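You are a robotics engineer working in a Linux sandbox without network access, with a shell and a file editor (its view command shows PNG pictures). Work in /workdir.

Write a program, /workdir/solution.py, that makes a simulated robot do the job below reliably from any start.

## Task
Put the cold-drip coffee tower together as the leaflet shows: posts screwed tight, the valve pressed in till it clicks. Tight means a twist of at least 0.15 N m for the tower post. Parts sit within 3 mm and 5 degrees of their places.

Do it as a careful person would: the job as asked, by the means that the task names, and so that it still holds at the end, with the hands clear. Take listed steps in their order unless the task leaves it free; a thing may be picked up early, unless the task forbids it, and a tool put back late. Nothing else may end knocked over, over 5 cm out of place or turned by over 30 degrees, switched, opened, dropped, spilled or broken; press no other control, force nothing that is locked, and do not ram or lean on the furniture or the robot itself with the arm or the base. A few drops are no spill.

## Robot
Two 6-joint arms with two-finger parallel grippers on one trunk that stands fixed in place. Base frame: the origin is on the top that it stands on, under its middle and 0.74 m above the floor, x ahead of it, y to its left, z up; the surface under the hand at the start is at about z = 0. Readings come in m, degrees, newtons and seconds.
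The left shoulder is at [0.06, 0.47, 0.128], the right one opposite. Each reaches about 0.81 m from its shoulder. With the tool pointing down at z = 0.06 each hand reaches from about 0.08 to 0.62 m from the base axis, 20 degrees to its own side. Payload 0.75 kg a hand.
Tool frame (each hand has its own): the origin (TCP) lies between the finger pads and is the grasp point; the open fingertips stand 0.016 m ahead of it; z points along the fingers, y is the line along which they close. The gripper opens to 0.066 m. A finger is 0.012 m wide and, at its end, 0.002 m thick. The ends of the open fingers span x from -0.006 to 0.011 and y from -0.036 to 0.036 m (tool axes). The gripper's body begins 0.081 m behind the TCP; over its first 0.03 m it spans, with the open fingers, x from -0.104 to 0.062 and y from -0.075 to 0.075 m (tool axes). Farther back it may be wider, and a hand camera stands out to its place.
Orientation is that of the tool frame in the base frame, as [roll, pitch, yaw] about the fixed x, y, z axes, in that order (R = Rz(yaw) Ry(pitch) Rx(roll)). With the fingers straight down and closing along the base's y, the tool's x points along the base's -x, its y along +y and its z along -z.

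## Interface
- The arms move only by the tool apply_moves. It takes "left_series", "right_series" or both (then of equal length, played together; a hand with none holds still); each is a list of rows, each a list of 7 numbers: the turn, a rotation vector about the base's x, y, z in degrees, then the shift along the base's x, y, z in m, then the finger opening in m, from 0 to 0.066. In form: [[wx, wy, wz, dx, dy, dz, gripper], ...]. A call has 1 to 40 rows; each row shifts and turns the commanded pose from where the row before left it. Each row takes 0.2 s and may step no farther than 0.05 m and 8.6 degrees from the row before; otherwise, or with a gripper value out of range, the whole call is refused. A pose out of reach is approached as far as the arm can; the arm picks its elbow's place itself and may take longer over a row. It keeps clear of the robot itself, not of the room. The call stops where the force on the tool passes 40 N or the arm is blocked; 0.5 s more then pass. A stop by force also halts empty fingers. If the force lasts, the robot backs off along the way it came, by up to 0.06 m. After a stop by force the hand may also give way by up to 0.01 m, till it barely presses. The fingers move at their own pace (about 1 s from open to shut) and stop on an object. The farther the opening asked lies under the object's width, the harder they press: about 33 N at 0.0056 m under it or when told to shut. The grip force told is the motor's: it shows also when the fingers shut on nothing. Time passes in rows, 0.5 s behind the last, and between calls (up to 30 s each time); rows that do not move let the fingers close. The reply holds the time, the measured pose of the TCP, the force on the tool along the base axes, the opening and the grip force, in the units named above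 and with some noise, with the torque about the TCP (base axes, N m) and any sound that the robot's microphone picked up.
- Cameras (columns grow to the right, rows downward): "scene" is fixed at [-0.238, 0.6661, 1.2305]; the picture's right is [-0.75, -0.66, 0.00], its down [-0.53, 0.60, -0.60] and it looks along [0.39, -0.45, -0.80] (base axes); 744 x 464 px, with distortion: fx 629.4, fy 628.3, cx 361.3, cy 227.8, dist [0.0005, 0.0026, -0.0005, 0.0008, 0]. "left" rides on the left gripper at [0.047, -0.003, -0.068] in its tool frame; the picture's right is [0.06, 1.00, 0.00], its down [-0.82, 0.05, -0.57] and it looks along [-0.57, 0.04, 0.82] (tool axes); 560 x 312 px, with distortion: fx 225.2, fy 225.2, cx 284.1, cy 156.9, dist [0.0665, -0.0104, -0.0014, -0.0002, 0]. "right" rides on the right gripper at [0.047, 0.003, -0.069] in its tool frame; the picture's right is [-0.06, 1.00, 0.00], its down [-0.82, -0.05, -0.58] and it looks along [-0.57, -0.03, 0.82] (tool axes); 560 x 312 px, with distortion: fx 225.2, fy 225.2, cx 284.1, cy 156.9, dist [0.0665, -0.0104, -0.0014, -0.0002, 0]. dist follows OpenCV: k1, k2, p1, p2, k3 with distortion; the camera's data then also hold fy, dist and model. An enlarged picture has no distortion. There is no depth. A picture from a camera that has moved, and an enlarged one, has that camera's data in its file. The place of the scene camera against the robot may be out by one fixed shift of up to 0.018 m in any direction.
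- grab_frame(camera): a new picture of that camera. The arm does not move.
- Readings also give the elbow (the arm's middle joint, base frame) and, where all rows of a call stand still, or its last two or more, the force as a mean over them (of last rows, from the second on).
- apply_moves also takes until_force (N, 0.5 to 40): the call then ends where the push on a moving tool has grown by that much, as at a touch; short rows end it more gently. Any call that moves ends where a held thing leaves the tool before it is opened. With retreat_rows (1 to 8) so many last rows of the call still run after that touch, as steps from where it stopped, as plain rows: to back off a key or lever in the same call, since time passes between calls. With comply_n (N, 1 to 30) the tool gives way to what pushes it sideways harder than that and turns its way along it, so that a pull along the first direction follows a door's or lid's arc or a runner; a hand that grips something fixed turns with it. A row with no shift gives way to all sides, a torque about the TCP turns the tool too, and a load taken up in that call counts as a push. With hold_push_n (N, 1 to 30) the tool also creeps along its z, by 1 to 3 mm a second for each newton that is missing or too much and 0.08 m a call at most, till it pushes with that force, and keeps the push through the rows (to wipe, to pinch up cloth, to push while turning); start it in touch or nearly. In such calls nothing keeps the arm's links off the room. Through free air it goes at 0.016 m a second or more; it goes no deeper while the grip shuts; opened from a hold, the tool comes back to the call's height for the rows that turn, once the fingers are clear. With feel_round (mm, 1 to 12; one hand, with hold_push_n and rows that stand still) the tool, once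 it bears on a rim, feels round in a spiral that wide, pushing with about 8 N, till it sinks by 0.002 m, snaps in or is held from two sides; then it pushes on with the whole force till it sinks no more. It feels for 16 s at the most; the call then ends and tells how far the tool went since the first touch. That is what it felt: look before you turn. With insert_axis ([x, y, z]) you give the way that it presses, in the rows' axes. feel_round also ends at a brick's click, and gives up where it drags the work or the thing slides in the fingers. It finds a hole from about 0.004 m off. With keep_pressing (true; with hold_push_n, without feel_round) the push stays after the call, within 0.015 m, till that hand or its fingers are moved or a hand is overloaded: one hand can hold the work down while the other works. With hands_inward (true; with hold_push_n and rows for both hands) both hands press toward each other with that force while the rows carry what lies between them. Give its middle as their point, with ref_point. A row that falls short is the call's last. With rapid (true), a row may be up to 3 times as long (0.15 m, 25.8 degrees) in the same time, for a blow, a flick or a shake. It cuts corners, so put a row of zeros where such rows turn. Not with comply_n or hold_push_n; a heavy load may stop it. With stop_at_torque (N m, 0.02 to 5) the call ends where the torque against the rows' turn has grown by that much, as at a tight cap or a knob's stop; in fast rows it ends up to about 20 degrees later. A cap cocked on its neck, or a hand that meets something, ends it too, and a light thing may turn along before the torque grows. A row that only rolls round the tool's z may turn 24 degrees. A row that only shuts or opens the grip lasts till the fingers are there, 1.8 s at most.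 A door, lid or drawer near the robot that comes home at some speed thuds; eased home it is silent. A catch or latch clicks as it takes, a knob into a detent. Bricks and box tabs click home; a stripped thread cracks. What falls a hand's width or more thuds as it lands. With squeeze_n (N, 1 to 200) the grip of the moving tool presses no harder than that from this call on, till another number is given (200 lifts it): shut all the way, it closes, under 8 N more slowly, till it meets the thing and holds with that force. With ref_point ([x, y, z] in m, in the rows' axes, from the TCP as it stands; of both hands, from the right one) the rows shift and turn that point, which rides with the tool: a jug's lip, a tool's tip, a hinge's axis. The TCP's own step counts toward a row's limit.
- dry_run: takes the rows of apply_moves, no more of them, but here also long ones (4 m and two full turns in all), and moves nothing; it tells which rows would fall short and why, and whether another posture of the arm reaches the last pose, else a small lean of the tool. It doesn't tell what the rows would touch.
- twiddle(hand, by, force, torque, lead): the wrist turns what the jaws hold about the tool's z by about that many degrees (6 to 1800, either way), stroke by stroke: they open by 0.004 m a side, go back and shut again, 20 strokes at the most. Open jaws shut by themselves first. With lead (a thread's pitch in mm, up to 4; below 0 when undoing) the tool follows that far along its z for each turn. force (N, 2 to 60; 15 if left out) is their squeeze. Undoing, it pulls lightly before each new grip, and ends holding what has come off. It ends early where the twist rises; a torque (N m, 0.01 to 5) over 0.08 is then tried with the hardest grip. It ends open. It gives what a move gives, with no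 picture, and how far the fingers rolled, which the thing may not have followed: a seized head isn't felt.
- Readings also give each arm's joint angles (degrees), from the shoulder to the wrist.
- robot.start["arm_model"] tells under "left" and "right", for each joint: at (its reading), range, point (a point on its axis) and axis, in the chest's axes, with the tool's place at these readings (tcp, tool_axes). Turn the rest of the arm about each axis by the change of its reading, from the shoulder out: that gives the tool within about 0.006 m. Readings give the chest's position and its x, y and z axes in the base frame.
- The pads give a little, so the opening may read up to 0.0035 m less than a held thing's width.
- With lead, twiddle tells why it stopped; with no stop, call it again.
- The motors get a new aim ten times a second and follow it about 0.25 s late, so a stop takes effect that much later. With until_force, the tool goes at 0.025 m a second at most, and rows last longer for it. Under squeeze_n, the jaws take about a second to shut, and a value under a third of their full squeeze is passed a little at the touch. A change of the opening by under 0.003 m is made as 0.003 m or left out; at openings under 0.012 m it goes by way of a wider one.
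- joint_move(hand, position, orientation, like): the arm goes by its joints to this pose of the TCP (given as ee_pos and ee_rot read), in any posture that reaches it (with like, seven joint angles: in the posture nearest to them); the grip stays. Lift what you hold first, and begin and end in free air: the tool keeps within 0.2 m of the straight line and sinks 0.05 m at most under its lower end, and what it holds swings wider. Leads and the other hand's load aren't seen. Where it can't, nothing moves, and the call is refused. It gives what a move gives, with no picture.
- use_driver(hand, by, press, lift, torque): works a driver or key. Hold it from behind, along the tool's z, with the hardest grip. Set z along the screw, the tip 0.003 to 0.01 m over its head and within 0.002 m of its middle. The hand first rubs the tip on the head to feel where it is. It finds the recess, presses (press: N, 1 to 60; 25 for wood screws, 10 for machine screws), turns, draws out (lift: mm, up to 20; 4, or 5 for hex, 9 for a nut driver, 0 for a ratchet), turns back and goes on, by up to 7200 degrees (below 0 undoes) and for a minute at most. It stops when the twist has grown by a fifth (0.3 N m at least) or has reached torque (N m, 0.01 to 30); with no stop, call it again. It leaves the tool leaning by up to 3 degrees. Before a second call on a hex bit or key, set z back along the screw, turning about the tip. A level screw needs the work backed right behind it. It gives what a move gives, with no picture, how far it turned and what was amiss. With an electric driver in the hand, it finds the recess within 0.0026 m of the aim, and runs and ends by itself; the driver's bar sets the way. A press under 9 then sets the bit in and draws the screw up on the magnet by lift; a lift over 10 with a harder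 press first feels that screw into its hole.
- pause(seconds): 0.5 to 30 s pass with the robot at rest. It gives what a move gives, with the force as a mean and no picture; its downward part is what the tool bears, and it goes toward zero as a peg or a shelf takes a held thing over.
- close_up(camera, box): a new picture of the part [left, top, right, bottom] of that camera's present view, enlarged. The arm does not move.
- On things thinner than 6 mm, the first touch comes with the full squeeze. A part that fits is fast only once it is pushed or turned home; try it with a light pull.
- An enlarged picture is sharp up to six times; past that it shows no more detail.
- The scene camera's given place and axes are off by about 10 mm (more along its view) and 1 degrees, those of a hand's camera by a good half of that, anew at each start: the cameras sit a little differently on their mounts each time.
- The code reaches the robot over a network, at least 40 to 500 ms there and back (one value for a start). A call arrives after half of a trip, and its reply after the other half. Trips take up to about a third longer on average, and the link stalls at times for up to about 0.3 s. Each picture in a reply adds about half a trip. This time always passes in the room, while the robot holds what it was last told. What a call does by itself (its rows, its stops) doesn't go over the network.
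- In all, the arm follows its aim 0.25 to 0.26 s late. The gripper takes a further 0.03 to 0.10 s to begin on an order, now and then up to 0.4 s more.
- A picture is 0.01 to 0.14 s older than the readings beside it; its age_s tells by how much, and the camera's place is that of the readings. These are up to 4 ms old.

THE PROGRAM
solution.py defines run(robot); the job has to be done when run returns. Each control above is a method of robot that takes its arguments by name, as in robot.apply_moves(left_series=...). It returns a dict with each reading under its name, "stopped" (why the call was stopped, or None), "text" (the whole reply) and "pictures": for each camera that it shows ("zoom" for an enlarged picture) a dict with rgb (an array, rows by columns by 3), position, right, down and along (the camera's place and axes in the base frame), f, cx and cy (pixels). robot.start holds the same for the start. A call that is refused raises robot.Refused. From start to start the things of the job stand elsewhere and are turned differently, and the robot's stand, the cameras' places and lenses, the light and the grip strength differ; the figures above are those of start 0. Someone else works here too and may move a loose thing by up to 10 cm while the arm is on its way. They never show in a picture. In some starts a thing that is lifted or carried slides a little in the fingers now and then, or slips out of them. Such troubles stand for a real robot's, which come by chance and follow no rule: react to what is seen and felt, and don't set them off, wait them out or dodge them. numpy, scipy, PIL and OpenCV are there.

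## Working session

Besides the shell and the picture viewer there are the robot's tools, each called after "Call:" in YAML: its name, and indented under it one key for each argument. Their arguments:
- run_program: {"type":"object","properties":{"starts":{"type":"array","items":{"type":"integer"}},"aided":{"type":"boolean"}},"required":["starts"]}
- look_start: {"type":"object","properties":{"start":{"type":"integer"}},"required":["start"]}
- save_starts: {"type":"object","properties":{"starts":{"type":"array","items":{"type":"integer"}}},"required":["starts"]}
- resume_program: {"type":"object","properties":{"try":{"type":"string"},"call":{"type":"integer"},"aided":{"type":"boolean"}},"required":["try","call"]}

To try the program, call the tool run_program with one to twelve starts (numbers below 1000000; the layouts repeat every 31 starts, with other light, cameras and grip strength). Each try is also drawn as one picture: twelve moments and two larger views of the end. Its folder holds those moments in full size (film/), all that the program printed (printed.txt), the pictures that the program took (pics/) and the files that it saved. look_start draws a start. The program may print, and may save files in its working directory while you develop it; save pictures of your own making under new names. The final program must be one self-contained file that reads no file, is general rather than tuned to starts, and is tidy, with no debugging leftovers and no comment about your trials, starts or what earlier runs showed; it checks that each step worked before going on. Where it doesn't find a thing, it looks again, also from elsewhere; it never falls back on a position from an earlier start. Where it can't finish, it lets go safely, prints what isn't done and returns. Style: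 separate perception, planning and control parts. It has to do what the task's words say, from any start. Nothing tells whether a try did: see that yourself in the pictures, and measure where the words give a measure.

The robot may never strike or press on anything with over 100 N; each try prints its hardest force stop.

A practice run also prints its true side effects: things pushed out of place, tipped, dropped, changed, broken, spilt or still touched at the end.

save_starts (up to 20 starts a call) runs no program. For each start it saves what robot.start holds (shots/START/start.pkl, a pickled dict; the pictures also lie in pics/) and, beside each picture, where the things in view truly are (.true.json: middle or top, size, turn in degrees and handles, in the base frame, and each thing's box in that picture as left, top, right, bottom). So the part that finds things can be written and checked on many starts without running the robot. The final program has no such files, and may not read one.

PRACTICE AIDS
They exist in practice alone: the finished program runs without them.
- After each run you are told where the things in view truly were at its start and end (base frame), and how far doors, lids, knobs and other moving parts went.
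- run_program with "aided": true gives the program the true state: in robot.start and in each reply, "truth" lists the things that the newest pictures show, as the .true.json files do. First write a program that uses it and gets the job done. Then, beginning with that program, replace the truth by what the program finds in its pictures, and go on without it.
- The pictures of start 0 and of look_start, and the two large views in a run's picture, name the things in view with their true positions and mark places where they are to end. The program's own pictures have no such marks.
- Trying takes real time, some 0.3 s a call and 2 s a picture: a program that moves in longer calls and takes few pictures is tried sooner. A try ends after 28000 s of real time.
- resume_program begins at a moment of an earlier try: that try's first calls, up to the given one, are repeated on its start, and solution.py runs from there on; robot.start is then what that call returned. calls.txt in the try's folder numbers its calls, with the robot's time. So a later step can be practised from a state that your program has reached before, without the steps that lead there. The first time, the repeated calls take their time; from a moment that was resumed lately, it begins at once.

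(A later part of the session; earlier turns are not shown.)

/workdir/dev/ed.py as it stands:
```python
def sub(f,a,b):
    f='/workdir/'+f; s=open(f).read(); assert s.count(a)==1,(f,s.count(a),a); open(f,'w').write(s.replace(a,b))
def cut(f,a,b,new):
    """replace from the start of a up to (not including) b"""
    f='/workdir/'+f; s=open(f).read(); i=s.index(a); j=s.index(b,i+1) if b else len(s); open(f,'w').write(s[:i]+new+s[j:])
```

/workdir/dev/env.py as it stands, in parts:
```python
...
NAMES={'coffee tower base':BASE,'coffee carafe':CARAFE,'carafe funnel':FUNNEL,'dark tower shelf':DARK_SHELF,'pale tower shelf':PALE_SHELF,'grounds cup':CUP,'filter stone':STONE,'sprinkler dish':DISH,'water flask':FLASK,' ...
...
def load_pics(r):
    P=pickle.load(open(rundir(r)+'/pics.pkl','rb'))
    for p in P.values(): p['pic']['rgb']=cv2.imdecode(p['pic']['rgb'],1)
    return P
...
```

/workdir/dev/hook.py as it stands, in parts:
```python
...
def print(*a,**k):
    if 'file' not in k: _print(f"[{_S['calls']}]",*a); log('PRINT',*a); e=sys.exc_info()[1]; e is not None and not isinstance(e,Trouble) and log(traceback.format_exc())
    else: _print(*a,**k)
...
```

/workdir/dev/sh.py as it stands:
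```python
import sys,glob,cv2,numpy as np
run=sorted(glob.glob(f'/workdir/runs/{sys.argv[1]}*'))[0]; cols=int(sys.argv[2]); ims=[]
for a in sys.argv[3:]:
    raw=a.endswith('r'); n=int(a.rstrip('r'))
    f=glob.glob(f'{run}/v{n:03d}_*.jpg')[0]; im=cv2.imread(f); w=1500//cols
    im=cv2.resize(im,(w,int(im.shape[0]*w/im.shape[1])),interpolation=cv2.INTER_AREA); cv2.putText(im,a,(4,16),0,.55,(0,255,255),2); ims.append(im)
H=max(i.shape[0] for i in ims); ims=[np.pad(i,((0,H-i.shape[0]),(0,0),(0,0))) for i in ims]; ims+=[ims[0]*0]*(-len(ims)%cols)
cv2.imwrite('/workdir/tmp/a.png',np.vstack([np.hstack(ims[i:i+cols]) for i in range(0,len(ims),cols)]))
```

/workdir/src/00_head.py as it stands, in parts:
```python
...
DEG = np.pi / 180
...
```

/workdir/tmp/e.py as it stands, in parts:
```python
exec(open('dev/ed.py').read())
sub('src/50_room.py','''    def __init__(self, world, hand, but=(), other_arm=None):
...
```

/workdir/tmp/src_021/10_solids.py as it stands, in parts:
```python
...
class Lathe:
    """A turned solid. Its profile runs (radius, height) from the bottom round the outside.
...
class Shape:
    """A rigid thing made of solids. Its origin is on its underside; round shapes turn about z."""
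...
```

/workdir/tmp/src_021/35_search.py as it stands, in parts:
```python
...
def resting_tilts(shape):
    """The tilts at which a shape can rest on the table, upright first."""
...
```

```bash
cd /workdir && grep -E "^\[(6[5-9][0-9]|70[0-9]) " runs/024_start11/log.txt | grep -v -E "fingers T" | cut -c1-200 | tail -62; python3 dev/sh.py 024_start11 2 $(grep -E "^\[(6[5-9][0-9]|70[0-9]) .*shot right" runs/024_start11/log.txt | sed -E 's/^\[([0-9]+) .*/\1/' | tail -6)
```

```text
[656 1285s 1086] STATE step 11 flask
[656 1285s 1086]   errand 3.1 right -50 direct
[657 1295s 1091]       travel left [120. -52. 150.   0.  45.   0.] err [ 2.5 -4.4 -3.8]
[657 1295s 1091]   take right flask 73 (0, 0) lean -50 yaw 0
[658 1297s 1091]       grip 66.0 -> 65.9 0.1
[659 1302s 1094]       travel right [  18.1   10.1  110.2   52.8   69.9 -111. ] err [-5.5  1.1 -3.4]
[660 1302s 1095]    shot right f544 0.2s flask:N 0.41/0.82, base:Y 0.76/0.47/2, carafe:? 0.83/0.13 | err[-8.6 22.4  7.3] tilt 97.8/26
[661 1302s 1096]    shot scene f3770 0.2s flask:Y 0.77/0.27/3, dark s:? 0.71/0.25, pale s:? 0.85/0.19, post:Y 0.80/0.58/6, post:Y 0.96/0.53/1, lid:Y 0.65/0.27/10 | err[-9.5 22.4  7.8] tilt 101.4/26
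[662 1306s 1098]       glide  [-1.1 -0.  -0.9] [-0.   0.2  0.2] F [1.3, -0.9, 1.3] T [-0.01, 0.05, 0.1] z 78.9
[663 1306s 1099]    shot right f466 0.3s flask:N 0.34/1.00, base:Y 0.76/0.37/10 | err[-9.5 22.4  7.8] tilt 101.4/26
[664 1306s 1100]    shot scene f3770 0.2s flask:Y 0.80/0.26/1, dark s:Y 0.72/0.26/9, pale s:? 0.87/0.19, post:Y 0.82/0.58/11, post:Y 0.95/0.53/0, filter:? 0.72/0.06, lid:Y 0.64/0.26/8 | err[-9.7 22.5 
[665 1310s 1102]       glide  [ 0.5 -0.   1.1] [-0.1  0.  -0. ] F [-3.7, -2.0, 1.7] T [0.02, 0.04, 0.13] z 60.9
[666 1313s 1103] MOVED water flask [ 343. -119.   42.] -> [ 338. -105.   42.] tilt 26 yaw -143.0
[666 1313s 1103]       glide touch [1.6 0.7 4.4] [ 0.4 -0.3  0. ] F [-3.4, -3.8, 4.2] T [0.01, 0.1, 0.07] z 54.7
[667 1314s 1105] MOVED water flask [ 338. -105.   42.] -> [334. -79.  42.] tilt 26 yaw -116.0
[667 1314s 1105]       grip 0 -> 0.0 9.8
[668 1316s 1106]       grip 66.0 -> 65.9 0.1
[669 1318s 1107]       glide  [-1.2  0.6 -0.9] [ 0.1 -0.1  0.1] F [2.6, 1.5, -3.4] T [-0.01, -0.07, -0.12] z 80.1
[669 1318s 1107] PRINT flask: the fingers missed the flask
[669 1318s 1107] STATE recover
[670 1320s 1109]       grip 0 -> 0.0 26.1
[671 1322s 1111]       glide  [ 2.  -3.5 -3. ] [0.4 0.4 0.3] F [-1.3, -0.9, -3.4] T [0.16, 0.07, -0.02] z 197.8
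[672 1325s 1113]       glide  [ 0.6 -0.6  1.1] [-0.  -0.2 -0.1] F [-0.2, 0.1, -3.9] T [0.01, -0.08, -0.1] z 131.8
[673 1327s 1114]       travel left [120. -52. 150.   0.  45.   0.] err [ 0.4 -3.2 -1.5]
[674 1332s 1118]       travel right [-15. -52. 150.   0.  45.   0.] err [1.7 0.1 2.8]
[678 1332s 1123]    shot scene f1395 0.7s base:Y 0.71/0.67/1, dark s:Y 0.90/0.65/1, pale s:Y 0.94/0.81/1, post:? 0.83/0.21, post:Y 0.88/0.57/1, post:Y 0.98/0.58/1, filter:Y 0.63/0.63/30, valve:Y 0.94/
[678 1332s 1123]   errand 4.2 right 60 direct
[678 1332s 1123]   take right flask 73 (0, 0) lean 60 yaw 180
[679 1337s 1125]       grip 66.0 -> 65.9 0.0
[680 1341s 1129]       travel right [ 20.4  10.2 107.2  47.4  69.9  73.4] err [-0.7 -0.5  0.2]
[681 1341s 1130]    shot right f437 0.2s flask:N 0.47/0.70 | err[ -0.7 -18.    8.3] tilt 103.2/26
[682 1341s 1131]    shot scene f3766 0.2s flask:Y 0.68/0.33/30, dark s:Y 0.73/0.26/8, pale s:? 0.85/0.20, post:Y 0.81/0.58/7, post:Y 0.96/0.53/0, filter:? 0.69/0.06, lid:Y 0.67/0.33/3 | err[ 4.4 -8.5 
[683 1346s 1134]       glide  [ 0.8  0.2 -1.3] [ 0.   0.2 -0.1] F [-4.2, -2.6, 0.2] T [-0.01, -0.01, -0.01] z 77.4
[684 1346s 1135]    shot right f437 0.2s flask:N 0.34/0.75 | err[ 4.4 -8.5 -2.9] tilt 96.9/26
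[685 1346s 1136]    shot scene f3770 0.2s flask:Y 0.67/0.38/8, dark s:Y 0.77/0.26/3, post:Y 0.93/0.35/6, post:Y 0.94/0.49/0 | err[  6.4 -10.   -8. ] tilt 96.3/26
[685 1346s 1136] PRINT flask: there is no room to take the flask this way
[685 1346s 1136] STATE recover
[686 1349s 1137]       grip 0 -> 0.0 26.0
[687 1352s 1139]       glide  [-0.6 -0.2 -1.4] [ 0.1 -0.1  0. ] F [-0.5, -0.5, -3.6] T [0.06, -0.1, -0.1] z 126.1
[688 1356s 1143]       travel right [-15. -52. 150.   0.  45.   0.] err [1.8 0.5 2.8]
[692 1356s 1148]    shot scene f1395 0.8s base:Y 0.73/0.67/0, dark s:Y 0.89/0.65/1, pale s:Y 0.95/0.81/1, post:? 0.84/0.21, post:Y 0.89/0.57/0, post:Y 0.99/0.58/1, filter:Y 0.59/0.63/11, valve:Y 0.95/
[692 1356s 1148]   errand 5.7 right -70 direct
[692 1356s 1148]   take right flask 73 (0, 0) lean -70 yaw 15
[693 1362s 1150]       grip 66.0 -> 65.9 0.0
[694 1367s 1153]       travel right [ 34.8   0.4 113.2  29.5  50.3 -93.4] err [ 0.7 -3.8 -1. ]
[695 1367s 1154]    shot right f544 0.2s flask:N 0.41/0.94 | err[  6.5 -10.3  -8.1] tilt 96.4/26
[696 1367s 1156]    shot scene f3766 0.2s flask:Y 0.69/0.38/11, base:? 1.00/0.06, dark s:Y 0.78/0.26/4, post:Y 0.93/0.35/4, post:Y 0.97/0.48/1 | err[ 10.  -14.6 -10.6] tilt 90.2/26
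[697 1371s 1158]       glide  [ 1.6  0.9 -0.5] [ 0.1 -0.   0.2] F [-3.6, -3.7, 0.1] T [-0.04, 0.15, 0.05] z 82.3
[698 1373s 1159]       glide  [ 0.7  0.1 -0.8] [ 0.1  0.1 -0.1] F [5.8, 4.7, -1.3] T [-0.09, 0.08, 0.08] z 82.0
[699 1373s 1160]    shot right f423 0.2s flask:N 0.41/0.93 | err[ 10.  -14.6 -10.6] tilt 90.2/26
[700 1373s 1161]    shot scene f3718 0.2s flask:Y 0.67/0.38/3, base:? 0.99/0.06, dark s:Y 0.76/0.26/3, post:Y 0.94/0.35/2, post:Y 0.98/0.49/0 | err[ 11.7 -17.1 -12.3] tilt 90.2/26
[701 1376s 1163]       glide  [-0.6 -0.6 -1. ] [-0.3  0.1  0.2] F [-1.1, -1.3, 1.6] T [-0.09, 0.11, 0.07] z 53.7
[702 1378s 1164]       glide  [ 0.  -0.  -0.6] [-0.1 -0.1 -0.2] F [3.2, 1.9, -1.8] T [-0.06, 0.04, 0.05] z 54.0
[703 1380s 1166]       glide touch [-0.5  1.   0.9] [ 0.3 -0.2 -0.2] F [-3.2, -3.7, 0.6] T [-0.1, 0.08, 0.09] z 41.0
[704 1381s 1167]       grip 0 -> 0.0 25.5
[705 1384s 1169]       grip 66.0 -> 65.9 0.1
[706 1386s 1171]       glide  [0.1 0.2 2. ] [ 0.2 -0.2  0.3] F [4.6, 4.3, -1.3] T [0.09, -0.09, -0.01] z 84.5
[706 1386s 1171] PRINT flask: the fingers missed the flask
[706 1386s 1171] STATE recover
[707 1388s 1172]       grip 0 -> 0.0 26.1
[708 1390s 1174]       glide  [ 0.3 -0.2  0.4] [ 0.1  0.  -0.3] F [-0.1, 0.0, -3.7] T [0.1, -0.1, -0.08] z 134.9
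[709 1396s 1179]       travel right [-15. -52. 150.   0.  45.   0.] err [ 1.1 -1.   1.9]
```

View /workdir/tmp/a.png

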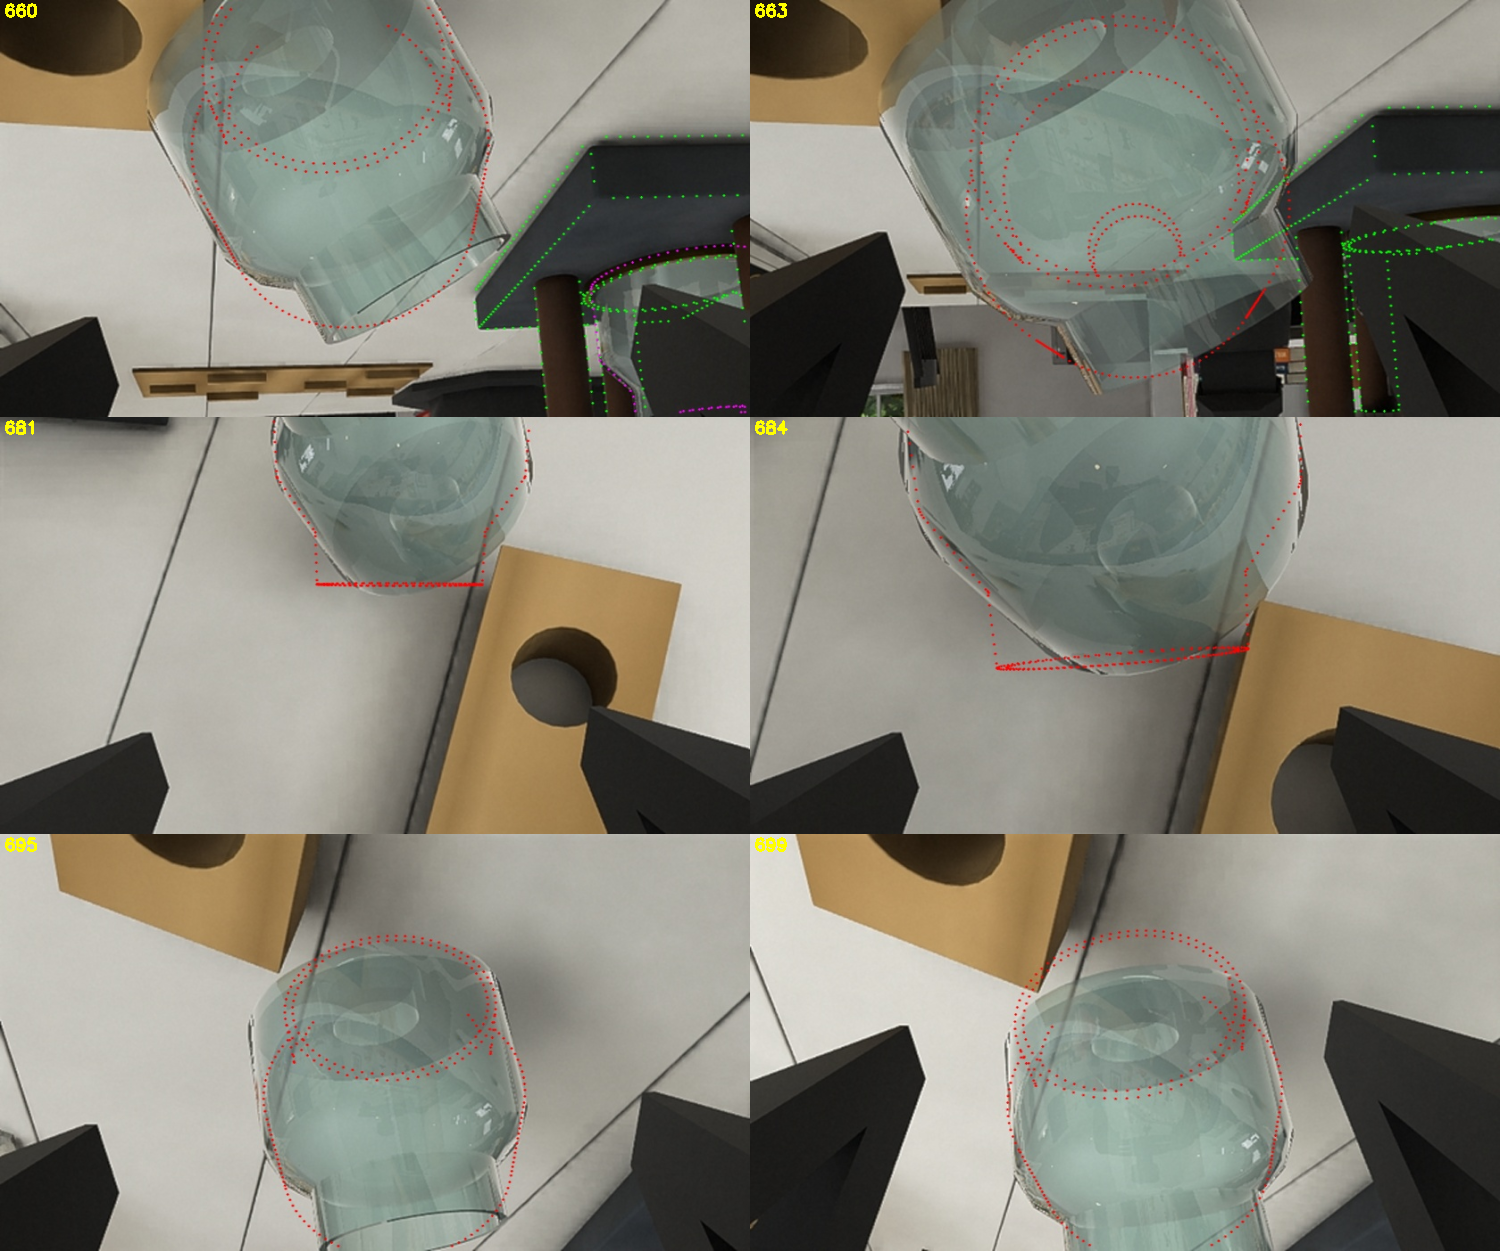

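```bash
cd /workdir && python3 - <<'E'
exec(open('dev/ed.py').read())
cut('src/12_parts.py','FLASK = ','LID = ','''FLASK = Shape("flask", [Lathe(GLASS, [(0, 0), (15, 0), (15.8, 0.8), (15.8, 11), (37.5, 11), (38, 11.5), (38, 49.5),
                                      (27, 64.5), (27, 80), (25, 80), (25, 64), (36, 49), (36, 13), (13.5, 13),
                                      (13.5, 2), (0, 2)])])
''')
E
cat > tmp/t6.py <<'E'
exec(open('/workdir/dev/env.py').read())
for s in NAMES.values(): print(s.name,np.array(resting_tilts(s))/DEG)
P=load_pics('024_start11')
for n,p in P.items():
    if n>50: break
    print(n,p['name'],[(o['verdict'],round(o['support'],2)) for o in p['obs'] if o['shape']=='flask'])
E
python3 tmp/t6.py; grep -h -E "^\[3[0-9] .*      (flask|valve) " runs/02[34]*/log.txt | cut -c15-120; cat dev/tsearch.py
```

```text
base [0.]
carafe [  0.    90.01 112.07 180.02]
funnel [  0.    90.01 180.02]
dark shelf [  0. 180.]
pale shelf [  0. 180.]
cup [  0.    90.01 180.02]
filter stone [  0.   114.08 180.02]
sprinkler dish [  0.    90.01 180.02]
flask [  0.    26.07  90.01 180.02]
lid [  0.    90.01 141.52 180.02]
post [  0.    90.01 180.02]
valve [  0.    47.5   90.01 180.02]
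8 scene [(True, 0.79)]
10 left [(True, 0.64)]
12 left []
14 left [(False, 0.68), (True, 0.57)]
16 left [(True, 0.59)]
18 left [(True, 0.66)]
20 left []
23 right [(False, 0.28), (False, 0.2)]
25 right []
27 right [(False, 0.61), (False, 0.43)]
29 right [(False, 0.52), (False, 0.55)]
31 right [(False, 0.68), (False, 0.64)]
33 right []
37 left []
38 scene []
40 left []
41 scene []
47 scene [(True, 0.78)]
48 scene []
50 left []
      valve [ 525.6 -417.5   19.9] err[ -1.4 -11.5  -0.1] tilt 0.0/0
      flask [ 289.7 -403.5   40.1] err[-2.3 -8.5  0.1] tilt 0.0/0
      valve [392.   30.8  19.8] err[ 2.  -2.2 -0.2] tilt 0.0/0
      flask [ 526.9 -200.3   41.7] err[ 2.9 -3.3 -0.3] tilt 26.6/26
      valve [ 340.8 -211.9   20. ] err[-0.2  5.1  0. ] tilt 0.0/0
      flask [ 146.8 -301.4   40.3] err[-0.2  2.6  0.3] tilt 0.0/0
      valve [498.6  -8.6  20.1] err[ 1.6 -4.6  0.1] tilt 0.0/0
      flask [162.3 -51.6  40.2] err[ 0.3 -1.6  0.2] tilt 0.1/0
     valve [ 670.  -243.3   20. ] err[10.  -2.3 -0. ] tilt 0.0/0
     flask [561.4  53.   40.3] err[11.4 -1.   0.3] tilt 0.1/0
      valve [ 485.5 -201.3   20. ] err[-1.5 -2.3 -0. ] tilt 0.0/0
      flask [337.7 -93.9  48.8] err[-5.3 25.1  6.8] tilt 99.3/26
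      valve [ 511.9 -237.9   20. ] err[-4.1 -4.9  0. ] tilt 0.0/0
      flask [ 325.5 -135.5   40.4] err[-3.5 -4.5  0.4] tilt 0.1/0
      valve [ 421.7 -192.8   14.9] err[17.7 -1.8 -0.1] tilt 48.0/48
      flask [ 541.5 -161.7   43.2] err[18.5 -1.7  1.2] tilt 26.5/26
      valve [ 434.7 -412.8   20. ] err[-3.3  0.2 -0. ] tilt 0.0/0
      flask [ 380.7 -149.3   40.2] err[-2.3  0.7  0.2] tilt 0.0/0
     valve [226.6 -39.9  19.9] err[-3.4  0.1 -0.1] tilt 0.0/0
     flask [453.4 -22.8  40.4] err[-2.6  0.2  0.4] tilt 0.1/0
      valve [ 594.  -354.5   20.1] err[ 7.  -0.5  0.1] tilt 0.0/0
      flask [530.2 -31.4  40.3] err[6.2 0.6 0.3] tilt 0.1/0
      valve [   6.9 -196.5   20.2] err[-2.1 -1.5  0.2] tilt 0.0/0
      flask [ 480.2 -290.2   40.3] err[-0.8 -1.2  0.3] tilt 0.1/0
exec(open('/workdir/dev/env.py').read())
ims=[]; ALL=[BASE,LEAFLET,BLOCK,PALE_SHELF,DARK_SHELF,RACK,CARAFE,FLASK,CUP,POST,POST,POST,LID,VALVE,STONE,DISH,FUNNEL]
I=[int(a) for a in sys.argv[1].split(',')]
for n in map(int,sys.argv[2:]):
  vs,d,b=survey_views(n)
  for i in I:
    v=vs[i]; C=cam_pose(v.picture) if i==0 else v.cam; t0=time.time()
    for a,P in b['views'][i][2]:
        if SHAPES[a] not in NAMES.values(): v.claim(SHAPES[a],P)
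    T=[(NAMES[t['name']],np.array(t['centre']),t['tilt']) for t in d['start']['truth'] if t['name'] in NAMES]
    F=identify(v,C,ALL); out=[]; left=list(ALL)
    for f in F:
        c=carry(f.pose,f.shape.centre[None])[0]; left.remove(f.shape); e=[(length(c-p),t) for a,p,t in T if a is f.shape]
        bad=e and (min(e)[0]>(.06 if i==0 else .025) or abs(min(e)[1]-tilt_of(f.pose)/DEG)>12)
        out.append(f"{f.shape.name[:5]} {f.score:.2f}{'(WRONG %d %d)'%(min(e)[0]*1000,tilt_of(f.pose)/DEG) if bad else ''}")
    print(n,i,f'{time.time()-t0:.0f}s',', '.join(out),'| missing',[s.name for s in left] if i==0 else len(left)); ims.append(overlay(v,[(f.shape,inverse(C)@f.pose) for f in F],1,gap=5))
sheet(ims,3,w=640)
```

```bash
cd /workdir && ls && wc -l src/*.py && ls dev && ls runs 2>/dev/null | tail -5
```

```text
__pycache__
dev
pics
runs
shots
solution.py
src
start0
tmp
   113 src/00_head.py
   232 src/10_solids.py
    39 src/12_parts.py
    18 src/14_furniture.py
    51 src/20_arm_model.py
    44 src/22_robot_shapes.py
   350 src/30_vision.py
   129 src/35_search.py
   178 src/40_estimate.py
   290 src/45_world.py
   140 src/50_room.py
    36 src/52_views.py
   201 src/54_grasps.py
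    78 src/56_errands.py
   170 src/70_control.py
   311 src/75_hand.py
   336 src/80_task.py
  2716 total
boot.py
boot2.py
colours.py
e1.py
e2.py
e3.py
e4.py
e5.py
ed.py
env.py
fitfinger.py
fitprof.py
flaws.py
geo0.py
gmm.py
hook.py
inhand.py
join.py
lib0.py
mk.sh
s1.py
sh.py
sheet.py
sum.sh
t1.py
t2.py
t3.py
t4.py
t5.py
t6.py
t7.py
t8.py
tplan.py
tsearch.py
tturn.py
x1.py
x2.py
x3.py
x4.py
x5.py
024_start5
024_start6
024_start7
024_start8
024_start9
```

```bash
cd /workdir && cat src/80_task.py
```

```text
# ======================================================================================
# TASK
# ======================================================================================

@dataclass(frozen=True)
class Step:
    """A line of the leaflet, in millimetres: a part goes onto its support, and in by `depth`."""
    shape: Shape
    support: Shape
    at: tuple
    depth: float
    drops: tuple = (0,)
    fastening: float = 0    # how much of the way is made by screwing or pressing
    twist: float = 0        # the degrees by which it is started on its thread


STEPS = [
    Step(CARAFE, BASE, (0, 0, 24), 6),
    Step(FUNNEL, CARAFE, (0, 0, 65), 7),
    Step(DARK_SHELF, BASE, (0, 0, 124), 22),
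    *(Step(POST, BASE, (x, y, 136), 10, fastening=5, twist=30) for x, y in STUDS),
    Step(CUP, DARK_SHELF, (0, 0, -6), 18),
    Step(STONE, CUP, (0, 0, 21.5), 52.5, (0, 4, 8, 13, 18)),
    Step(DISH, CUP, (0, 0, 67), 7),
    Step(PALE_SHELF, BASE, (0, 0, 222), 14),
    Step(VALVE, PALE_SHELF, (0, 0, -12), 24, fastening=3),
    Step(FLASK, VALVE, (0, 0, 29), 11),
    Step(LID, FLASK, (0, 0, 72), 8),
]
FURNITURE = [LEAFLET, RACK, BLOCK]


class Scout:
    """Gets to know the table, and finds again what has moved."""
    SWEEP = [(0.3, 0), (0.3, -0.3), (0.5, 0), (0.5, -0.3), (0.15, -0.2), (0.3, 0.25), (0.15, 0.2), (0.55, 0.2), (0.3, -0.5)]

    def __init__(self, world, hands):
        self.world, self.hands = world, hands

    def turn_of(self, name):
        """Gets the other arm out of the way, and returns the named hand."""
        self.hands[OTHER_HAND[name]].park()
        return self.hands[name]

    def fold_arms(self):
        eye = self.world.mount("scene")[:3, 3]
        points = np.array(list(itertools.product(np.linspace(0.1, 0.55, 8), np.linspace(-0.5, 0.4, 12), (0, 0.1))))
        for hand in self.hands.values():
            hand.parking = parking(hand.name, eye, points, 1.0 + 3 * (np.abs(points[:, Y]) < 0.15))[0]
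            hand.arm.take_over()
            hand.arm.follow([at_waist(FOLDED[0], hand.arm.q[WAIST]), hand.parking], 0.2)

    def survey(self, base):
        """Finds all things, and calibrates the arms and the cameras on them."""
        world = self.world
        self.fold_arms()
        shots = [world.panorama()]
        world.find(shots)
        if not base.known:
            self.search()
        if not base.known:
            raise Trouble("the base can't be found")
        for hand in self.hands.values():
            inward = -1 if hand.name == "left" else 1
            targets = [(carry(world.pose(base), 0.06 * UP[None])[0], 0.3)] * 3
            targets += [(SHOULDERS[hand.name] * [1, 1, 0] + turn(Z, inward * waist * DEG)[:3, X] * 0.34, 0.38)
                        for waist in (80, 45, 5)]
            seen_from = []
            for target, distance in targets:
                if shot := self.turn_of(hand.name).look_from_afar(target, distance, seen_from):
                    shots.append(shot)
                    world.observe_fingers(shot)
                    world.review(shot, [base])
                    world.estimate.solve(1)
        world.confirm(shots)
        world.find(shots[:0:-1] + shots[:1])
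        world.estimate.solve()

    def views(self, target, distance, count, points=None):
        """Shots of a place by the empty hands, the nearer hand first, each from a new posture."""
        for name in sorted(HANDS, key=lambda name: length(SHOULDERS[name] - target)):
            seen_from = []
            while count and len(seen_from) < 2 and not self.hands[name].held:
                if not (shot := self.turn_of(name).look_from_afar(target, distance, seen_from, points)):
                    break
                count -= 1
                yield shot

    def loose_parts(self):
        return [thing for thing in self.world.placed() if thing.bearer is None and thing.shape not in FURNITURE]

    def missing(self):
        return [thing for thing in self.world.lost() if thing.shape not in FURNITURE]

    def take_stock(self):
        """Checks from the scene camera that the loose parts are still where they were."""
        world = self.world
        for hand in self.hands.values():
            if not hand.held:
                hand.park()
        for thing in self.loose_parts():
            world.loosen_on_table(thing, 2)
        for thing, verdict in world.review(world.panorama()).items():
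            if verdict is False and thing.bearer is None:
                world.loosen_on_table(thing, 8)
                if world.look("scene", [thing])[1][thing] is False:
                    world.lose(thing)

    def _searching_views(self):
        for hand in self.hands.values():
            hand.park()
        places = [thing.last_seen * [1, 1, 0] for thing in self.missing() if thing.last_seen is not None]
        for place in places:
            yield self.world.photograph("scene", place + 0.13 * np.array(list(itertools.product((-1, 1), (-1, 1), (0, 1)))))
        yield self.world.panorama()
        for place in places:
            yield from self.views(place, 0.3, 2)
        colours = [thing.shape.colour for thing in self.missing()]
        for place in [self.world.centre(thing) for thing in self.loose_parts() if thing.shape.colour in colours]:
            yield from self.views(place, 0.25, 1)
        for place in self.SWEEP:
            yield from self.views(np.array([*place, 0]), 0.3, 1)

    def search(self):
        """Looks for the missing parts: where they were last seen, at the parts that look alike, then all over."""
        world, shots, views = self.world, [], self._searching_views()
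        while self.missing() and (shot := next(views, None)):
            shots.insert(0, shot)
            if shot.name in HANDS:
                world.confirm(shots[:1], [thing for thing in self.loose_parts() if thing.shape is not BASE])
            wanted = self.missing()
            world.find(shots[:1])
            for thing in wanted:
                if thing.known:
                    shots[:0] = self.views(world.centre(thing), 0.27, 1)
                    world.confirm(shots[:2], [thing])


class Builder:
    """Puts the tower together, step by step."""
    ATTEMPTS = 9

    def __init__(self, robot):
        self.world = World(Link(robot), [BASE, *FURNITURE, *(step.shape for step in STEPS)])
        self.hands = {name: Hand(self.world, name) for name in HANDS}
        self.scout = Scout(self.world, self.hands)
        self.base = self.world.things[0]
        self.parts = {}         # the thing that was chosen for each step
        self.done = []
        self.failures = []
        self.errand = None

    def room_of(self, name, *but):
        return Room(self.world, name, but, self.hands[OTHER_HAND[name]].parking)

    def loaded_hand(self):
        return next((hand for hand in self.hands.values() if hand.held), None)

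    def seat_of(self, step):
        support = next(thing for thing in self.world.things if thing.shape is step.support)
        return Seat(support, shift(*np.array(step.at) * MM + step.fastening * MM * UP), (step.depth - step.fastening) * MM,
                    tuple(drop * MM for drop in step.drops), step.twist * DEG, step.fastening * MM)

    def build(self):
        self.scout.survey(self.base)
        for step in STEPS:
            self.install(step)
            self.done.append(step)

    def install(self, step):
        """Works at a step till it is done; each attempt goes on from how things are then."""
        self.world.link.clicks = 0
        for attempt in range(self.ATTEMPTS):
            try:
                self.world.sum_up()
                if attempt:
                    self.recover(step)
                if self.is_placed(step) or self.place(step):
                    return self.fasten(step) if step.fastening else None
            except Exception as trouble:
                print(f"{step.shape.name}: {trouble}")
                self.failures += [self.errand] if self.errand else []
        raise Trouble(f"the {step.shape.name} could not be put in its place")

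    def is_placed(self, step):
        return step in self.parts and self.parts[step].seated

    def recover(self, step):
        """Gets the hands clear and looks how things are."""
        for hand in self.hands.values():
            hand.recover()
        self.scout.take_stock()
        thing, seat = self.parts.get(step), self.seat_of(step)
        if thing and not thing.known and self.base.known:
            last_seen = thing.last_seen
            if length((last_seen - seat.pose(self.world)[:3, 3])[:2]) < 0.04 and not self.check(thing, seat):
                thing.last_seen = last_seen

    def place(self, step):
        """Brings the step's part to its seat, or only to a better place on the table; tells which."""
        world, hand = self.world, self.loaded_hand()
        if not hand or not self.base.known:
            self.scout.search()
        if not self.base.known:
            raise Trouble("the base can't be found")
        if not hand:
            hand = self.fetch(step)
        elif self.failures.count(self.errand) > 1:
            self.put_down(step)
            return False
        thing, seat = self.errand.thing, self.errand.seat
        if not seat.support:
            hand.put_down(seat)
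            return False
        world.loosen_on_table(self.base, 1)
        hand.insert(seat, hand.bring(seat, self.overhead()), self.hands[OTHER_HAND[hand.name]])
        if seat.twist:
            hand.swing(shift(*seat.pose(world)[:3, 3]), -seat.twist)
            thing.turned = seat.twist
        hand.let_go()
        if not self.check(thing, seat, hand):
            raise Trouble(f"the {step.shape.name} has not stayed in its place")
        return True

    def fetch(self, step):
        """Picks up a part for the step; returns the hand that holds it."""
        self.errand, seat = None, self.seat_of(step)
        things = [thing for thing in self.scout.loose_parts() if thing.shape is step.shape]
        if not things:
            raise Trouble(f"the {step.shape.name} can't be found")
        errands = [Dispatcher(self.world, {name: self.room_of(name, thing) for name in HANDS}, step.shape, seat)
                   .errand(thing, self.failures) for thing in things]
        errand = min(errands, key=lambda errand: errand.cost)
        if not np.isfinite(errand.cost):
            raise Trouble(f"no hand can bring the {step.shape.name} to its place")
        self.errand, self.parts[step] = errand, errand.thing
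        hand = self.scout.turn_of(errand.hand)
        hand.take(errand.thing, errand.grasp)
        hand.rise(0.04)
        hand.inspect()
        return hand

    def put_down(self, step):
        """Sets the held part down wherever that can be done."""
        hand = self.loaded_hand()
        rooms = {name: self.room_of(name, hand.held) for name in HANDS}
        ways = Dispatcher(self.world, rooms, step.shape, self.seat_of(step)).ways_down(hand.held, hand.grasp)
        if not ways:
            raise Trouble(f"there is no place to put the {step.shape.name} down")
        hand.put_down(ways[(self.failures.count(self.errand) - 2) % len(ways)])

    def overhead(self):
        tower = [thing for thing in self.world.placed() if self.world.root(thing) is self.base]
        return max(self.world.pose(thing)[Z, 3] + thing.shape.height for thing in tower) + 0.015

    def check(self, thing, seat, hand=None):
        """Looks whether a thing is in its seat. If not, it counts as loose from here on, or as lost."""
        world, shots, seen = self.world, [], False
        usual = doubt(1.5, 2 + seat.proud / MM / 2, 2.5, 1.5)

        def expect():
            world.assume(thing, shift(z=-seat.proud / 2) @ seat.pose(world), usual, seat.support)

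        expect()
        shots += [hand.look(thing)[0]] if hand else []
        shots.append(world.look("scene", [thing])[0])
        more = self.scout.views(world.centre(thing), 0.22, 3, carry(world.pose(thing), thing.shape.skin))
        while True:
            seen = any([world.observe(shot, thing) for shot in shots]) or world.look_harder(shots, thing, usual)
            if seen and seat.takes(world, thing):
                break
            if not (shot := next(more, None)):
                world.assume_loose(thing, world.pose(thing), 3) if seen else world.lose(thing)
                return False
            expect()
            world.review(shot)
            shots.insert(0, shot)
        if not seat.proud:
            world.assume(thing, seat.pose(world), doubt(0.7, 0.3, 0.3, 0.4), seat.support)
            for shot in shots:
                world.observe(shot, thing)
        return True

    def fasten(self, step):
        """Screws or presses the step's part home, and checks that it is."""
        world, thing, seat = self.world, self.parts[step], self.seat_of(step)
        self.errand = None
        hand = self.screw(thing) if step.shape is POST else self.press(thing)
        world.loosen_on_table(self.base, 2)
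        if not self.check(thing, seat, hand):
            raise Trouble(f"the {step.shape.name} has come out of its place")
        home = shift(z=-seat.proud) @ seat.pose(world)
        if world.pose(thing)[Z, 3] - home[Z, 3] > 3 * MM:
            raise Trouble(f"the {step.shape.name} is not home")
        world.assume(thing, home, doubt(0.3, 0.3, 0.3, 0.4), seat.support)

    def screw(self, post):
        axis = shift(*self.world.pose(post)[:3, 3])
        strokes = {name: best_stroke(self.room_of(name), axis) for name in HANDS}
        name = min(HANDS, key=lambda name: strokes[name].cost)
        if not np.isfinite(strokes[name].cost):
            raise Trouble("no hand can turn the post")
        self.scout.turn_of(name).screw(post, strokes[name])
        return self.hands[name]

    def press(self, valve):
        if self.world.link.clicks:
            return None
        floor = 0.029 * UP
        pokes = {name: best_poke(self.room_of(name), carry(self.world.pose(valve), floor[None])[0]) for name in HANDS}
        name = min(HANDS, key=lambda name: pokes[name][0])
        if not np.isfinite(pokes[name][0]):
            raise Trouble("no hand can press the valve")
        self.scout.turn_of(name).press(valve, floor, pokes[name][1])
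        if not self.world.link.clicks:
            raise Trouble("the valve has not clicked")
        return self.hands[name]

    def finish(self):
        """Lets go of what is still held, and gets the hands clear."""
        for hand in self.hands.values():
            hand.recover()
            if hand.held:
                self.put_down(STEPS[len(self.done)])
            hand.park()


def run(robot):
    builder = Builder(robot)
    for work in (builder.build, builder.finish):
        try:
            work()
        except Exception as trouble:
            print(f"Stopped: {trouble}.")
    left = [step.shape.name for step in STEPS if step not in builder.done]
    print("Not done: " + ", ".join(left) + "." if left else "The tower is built.")
```

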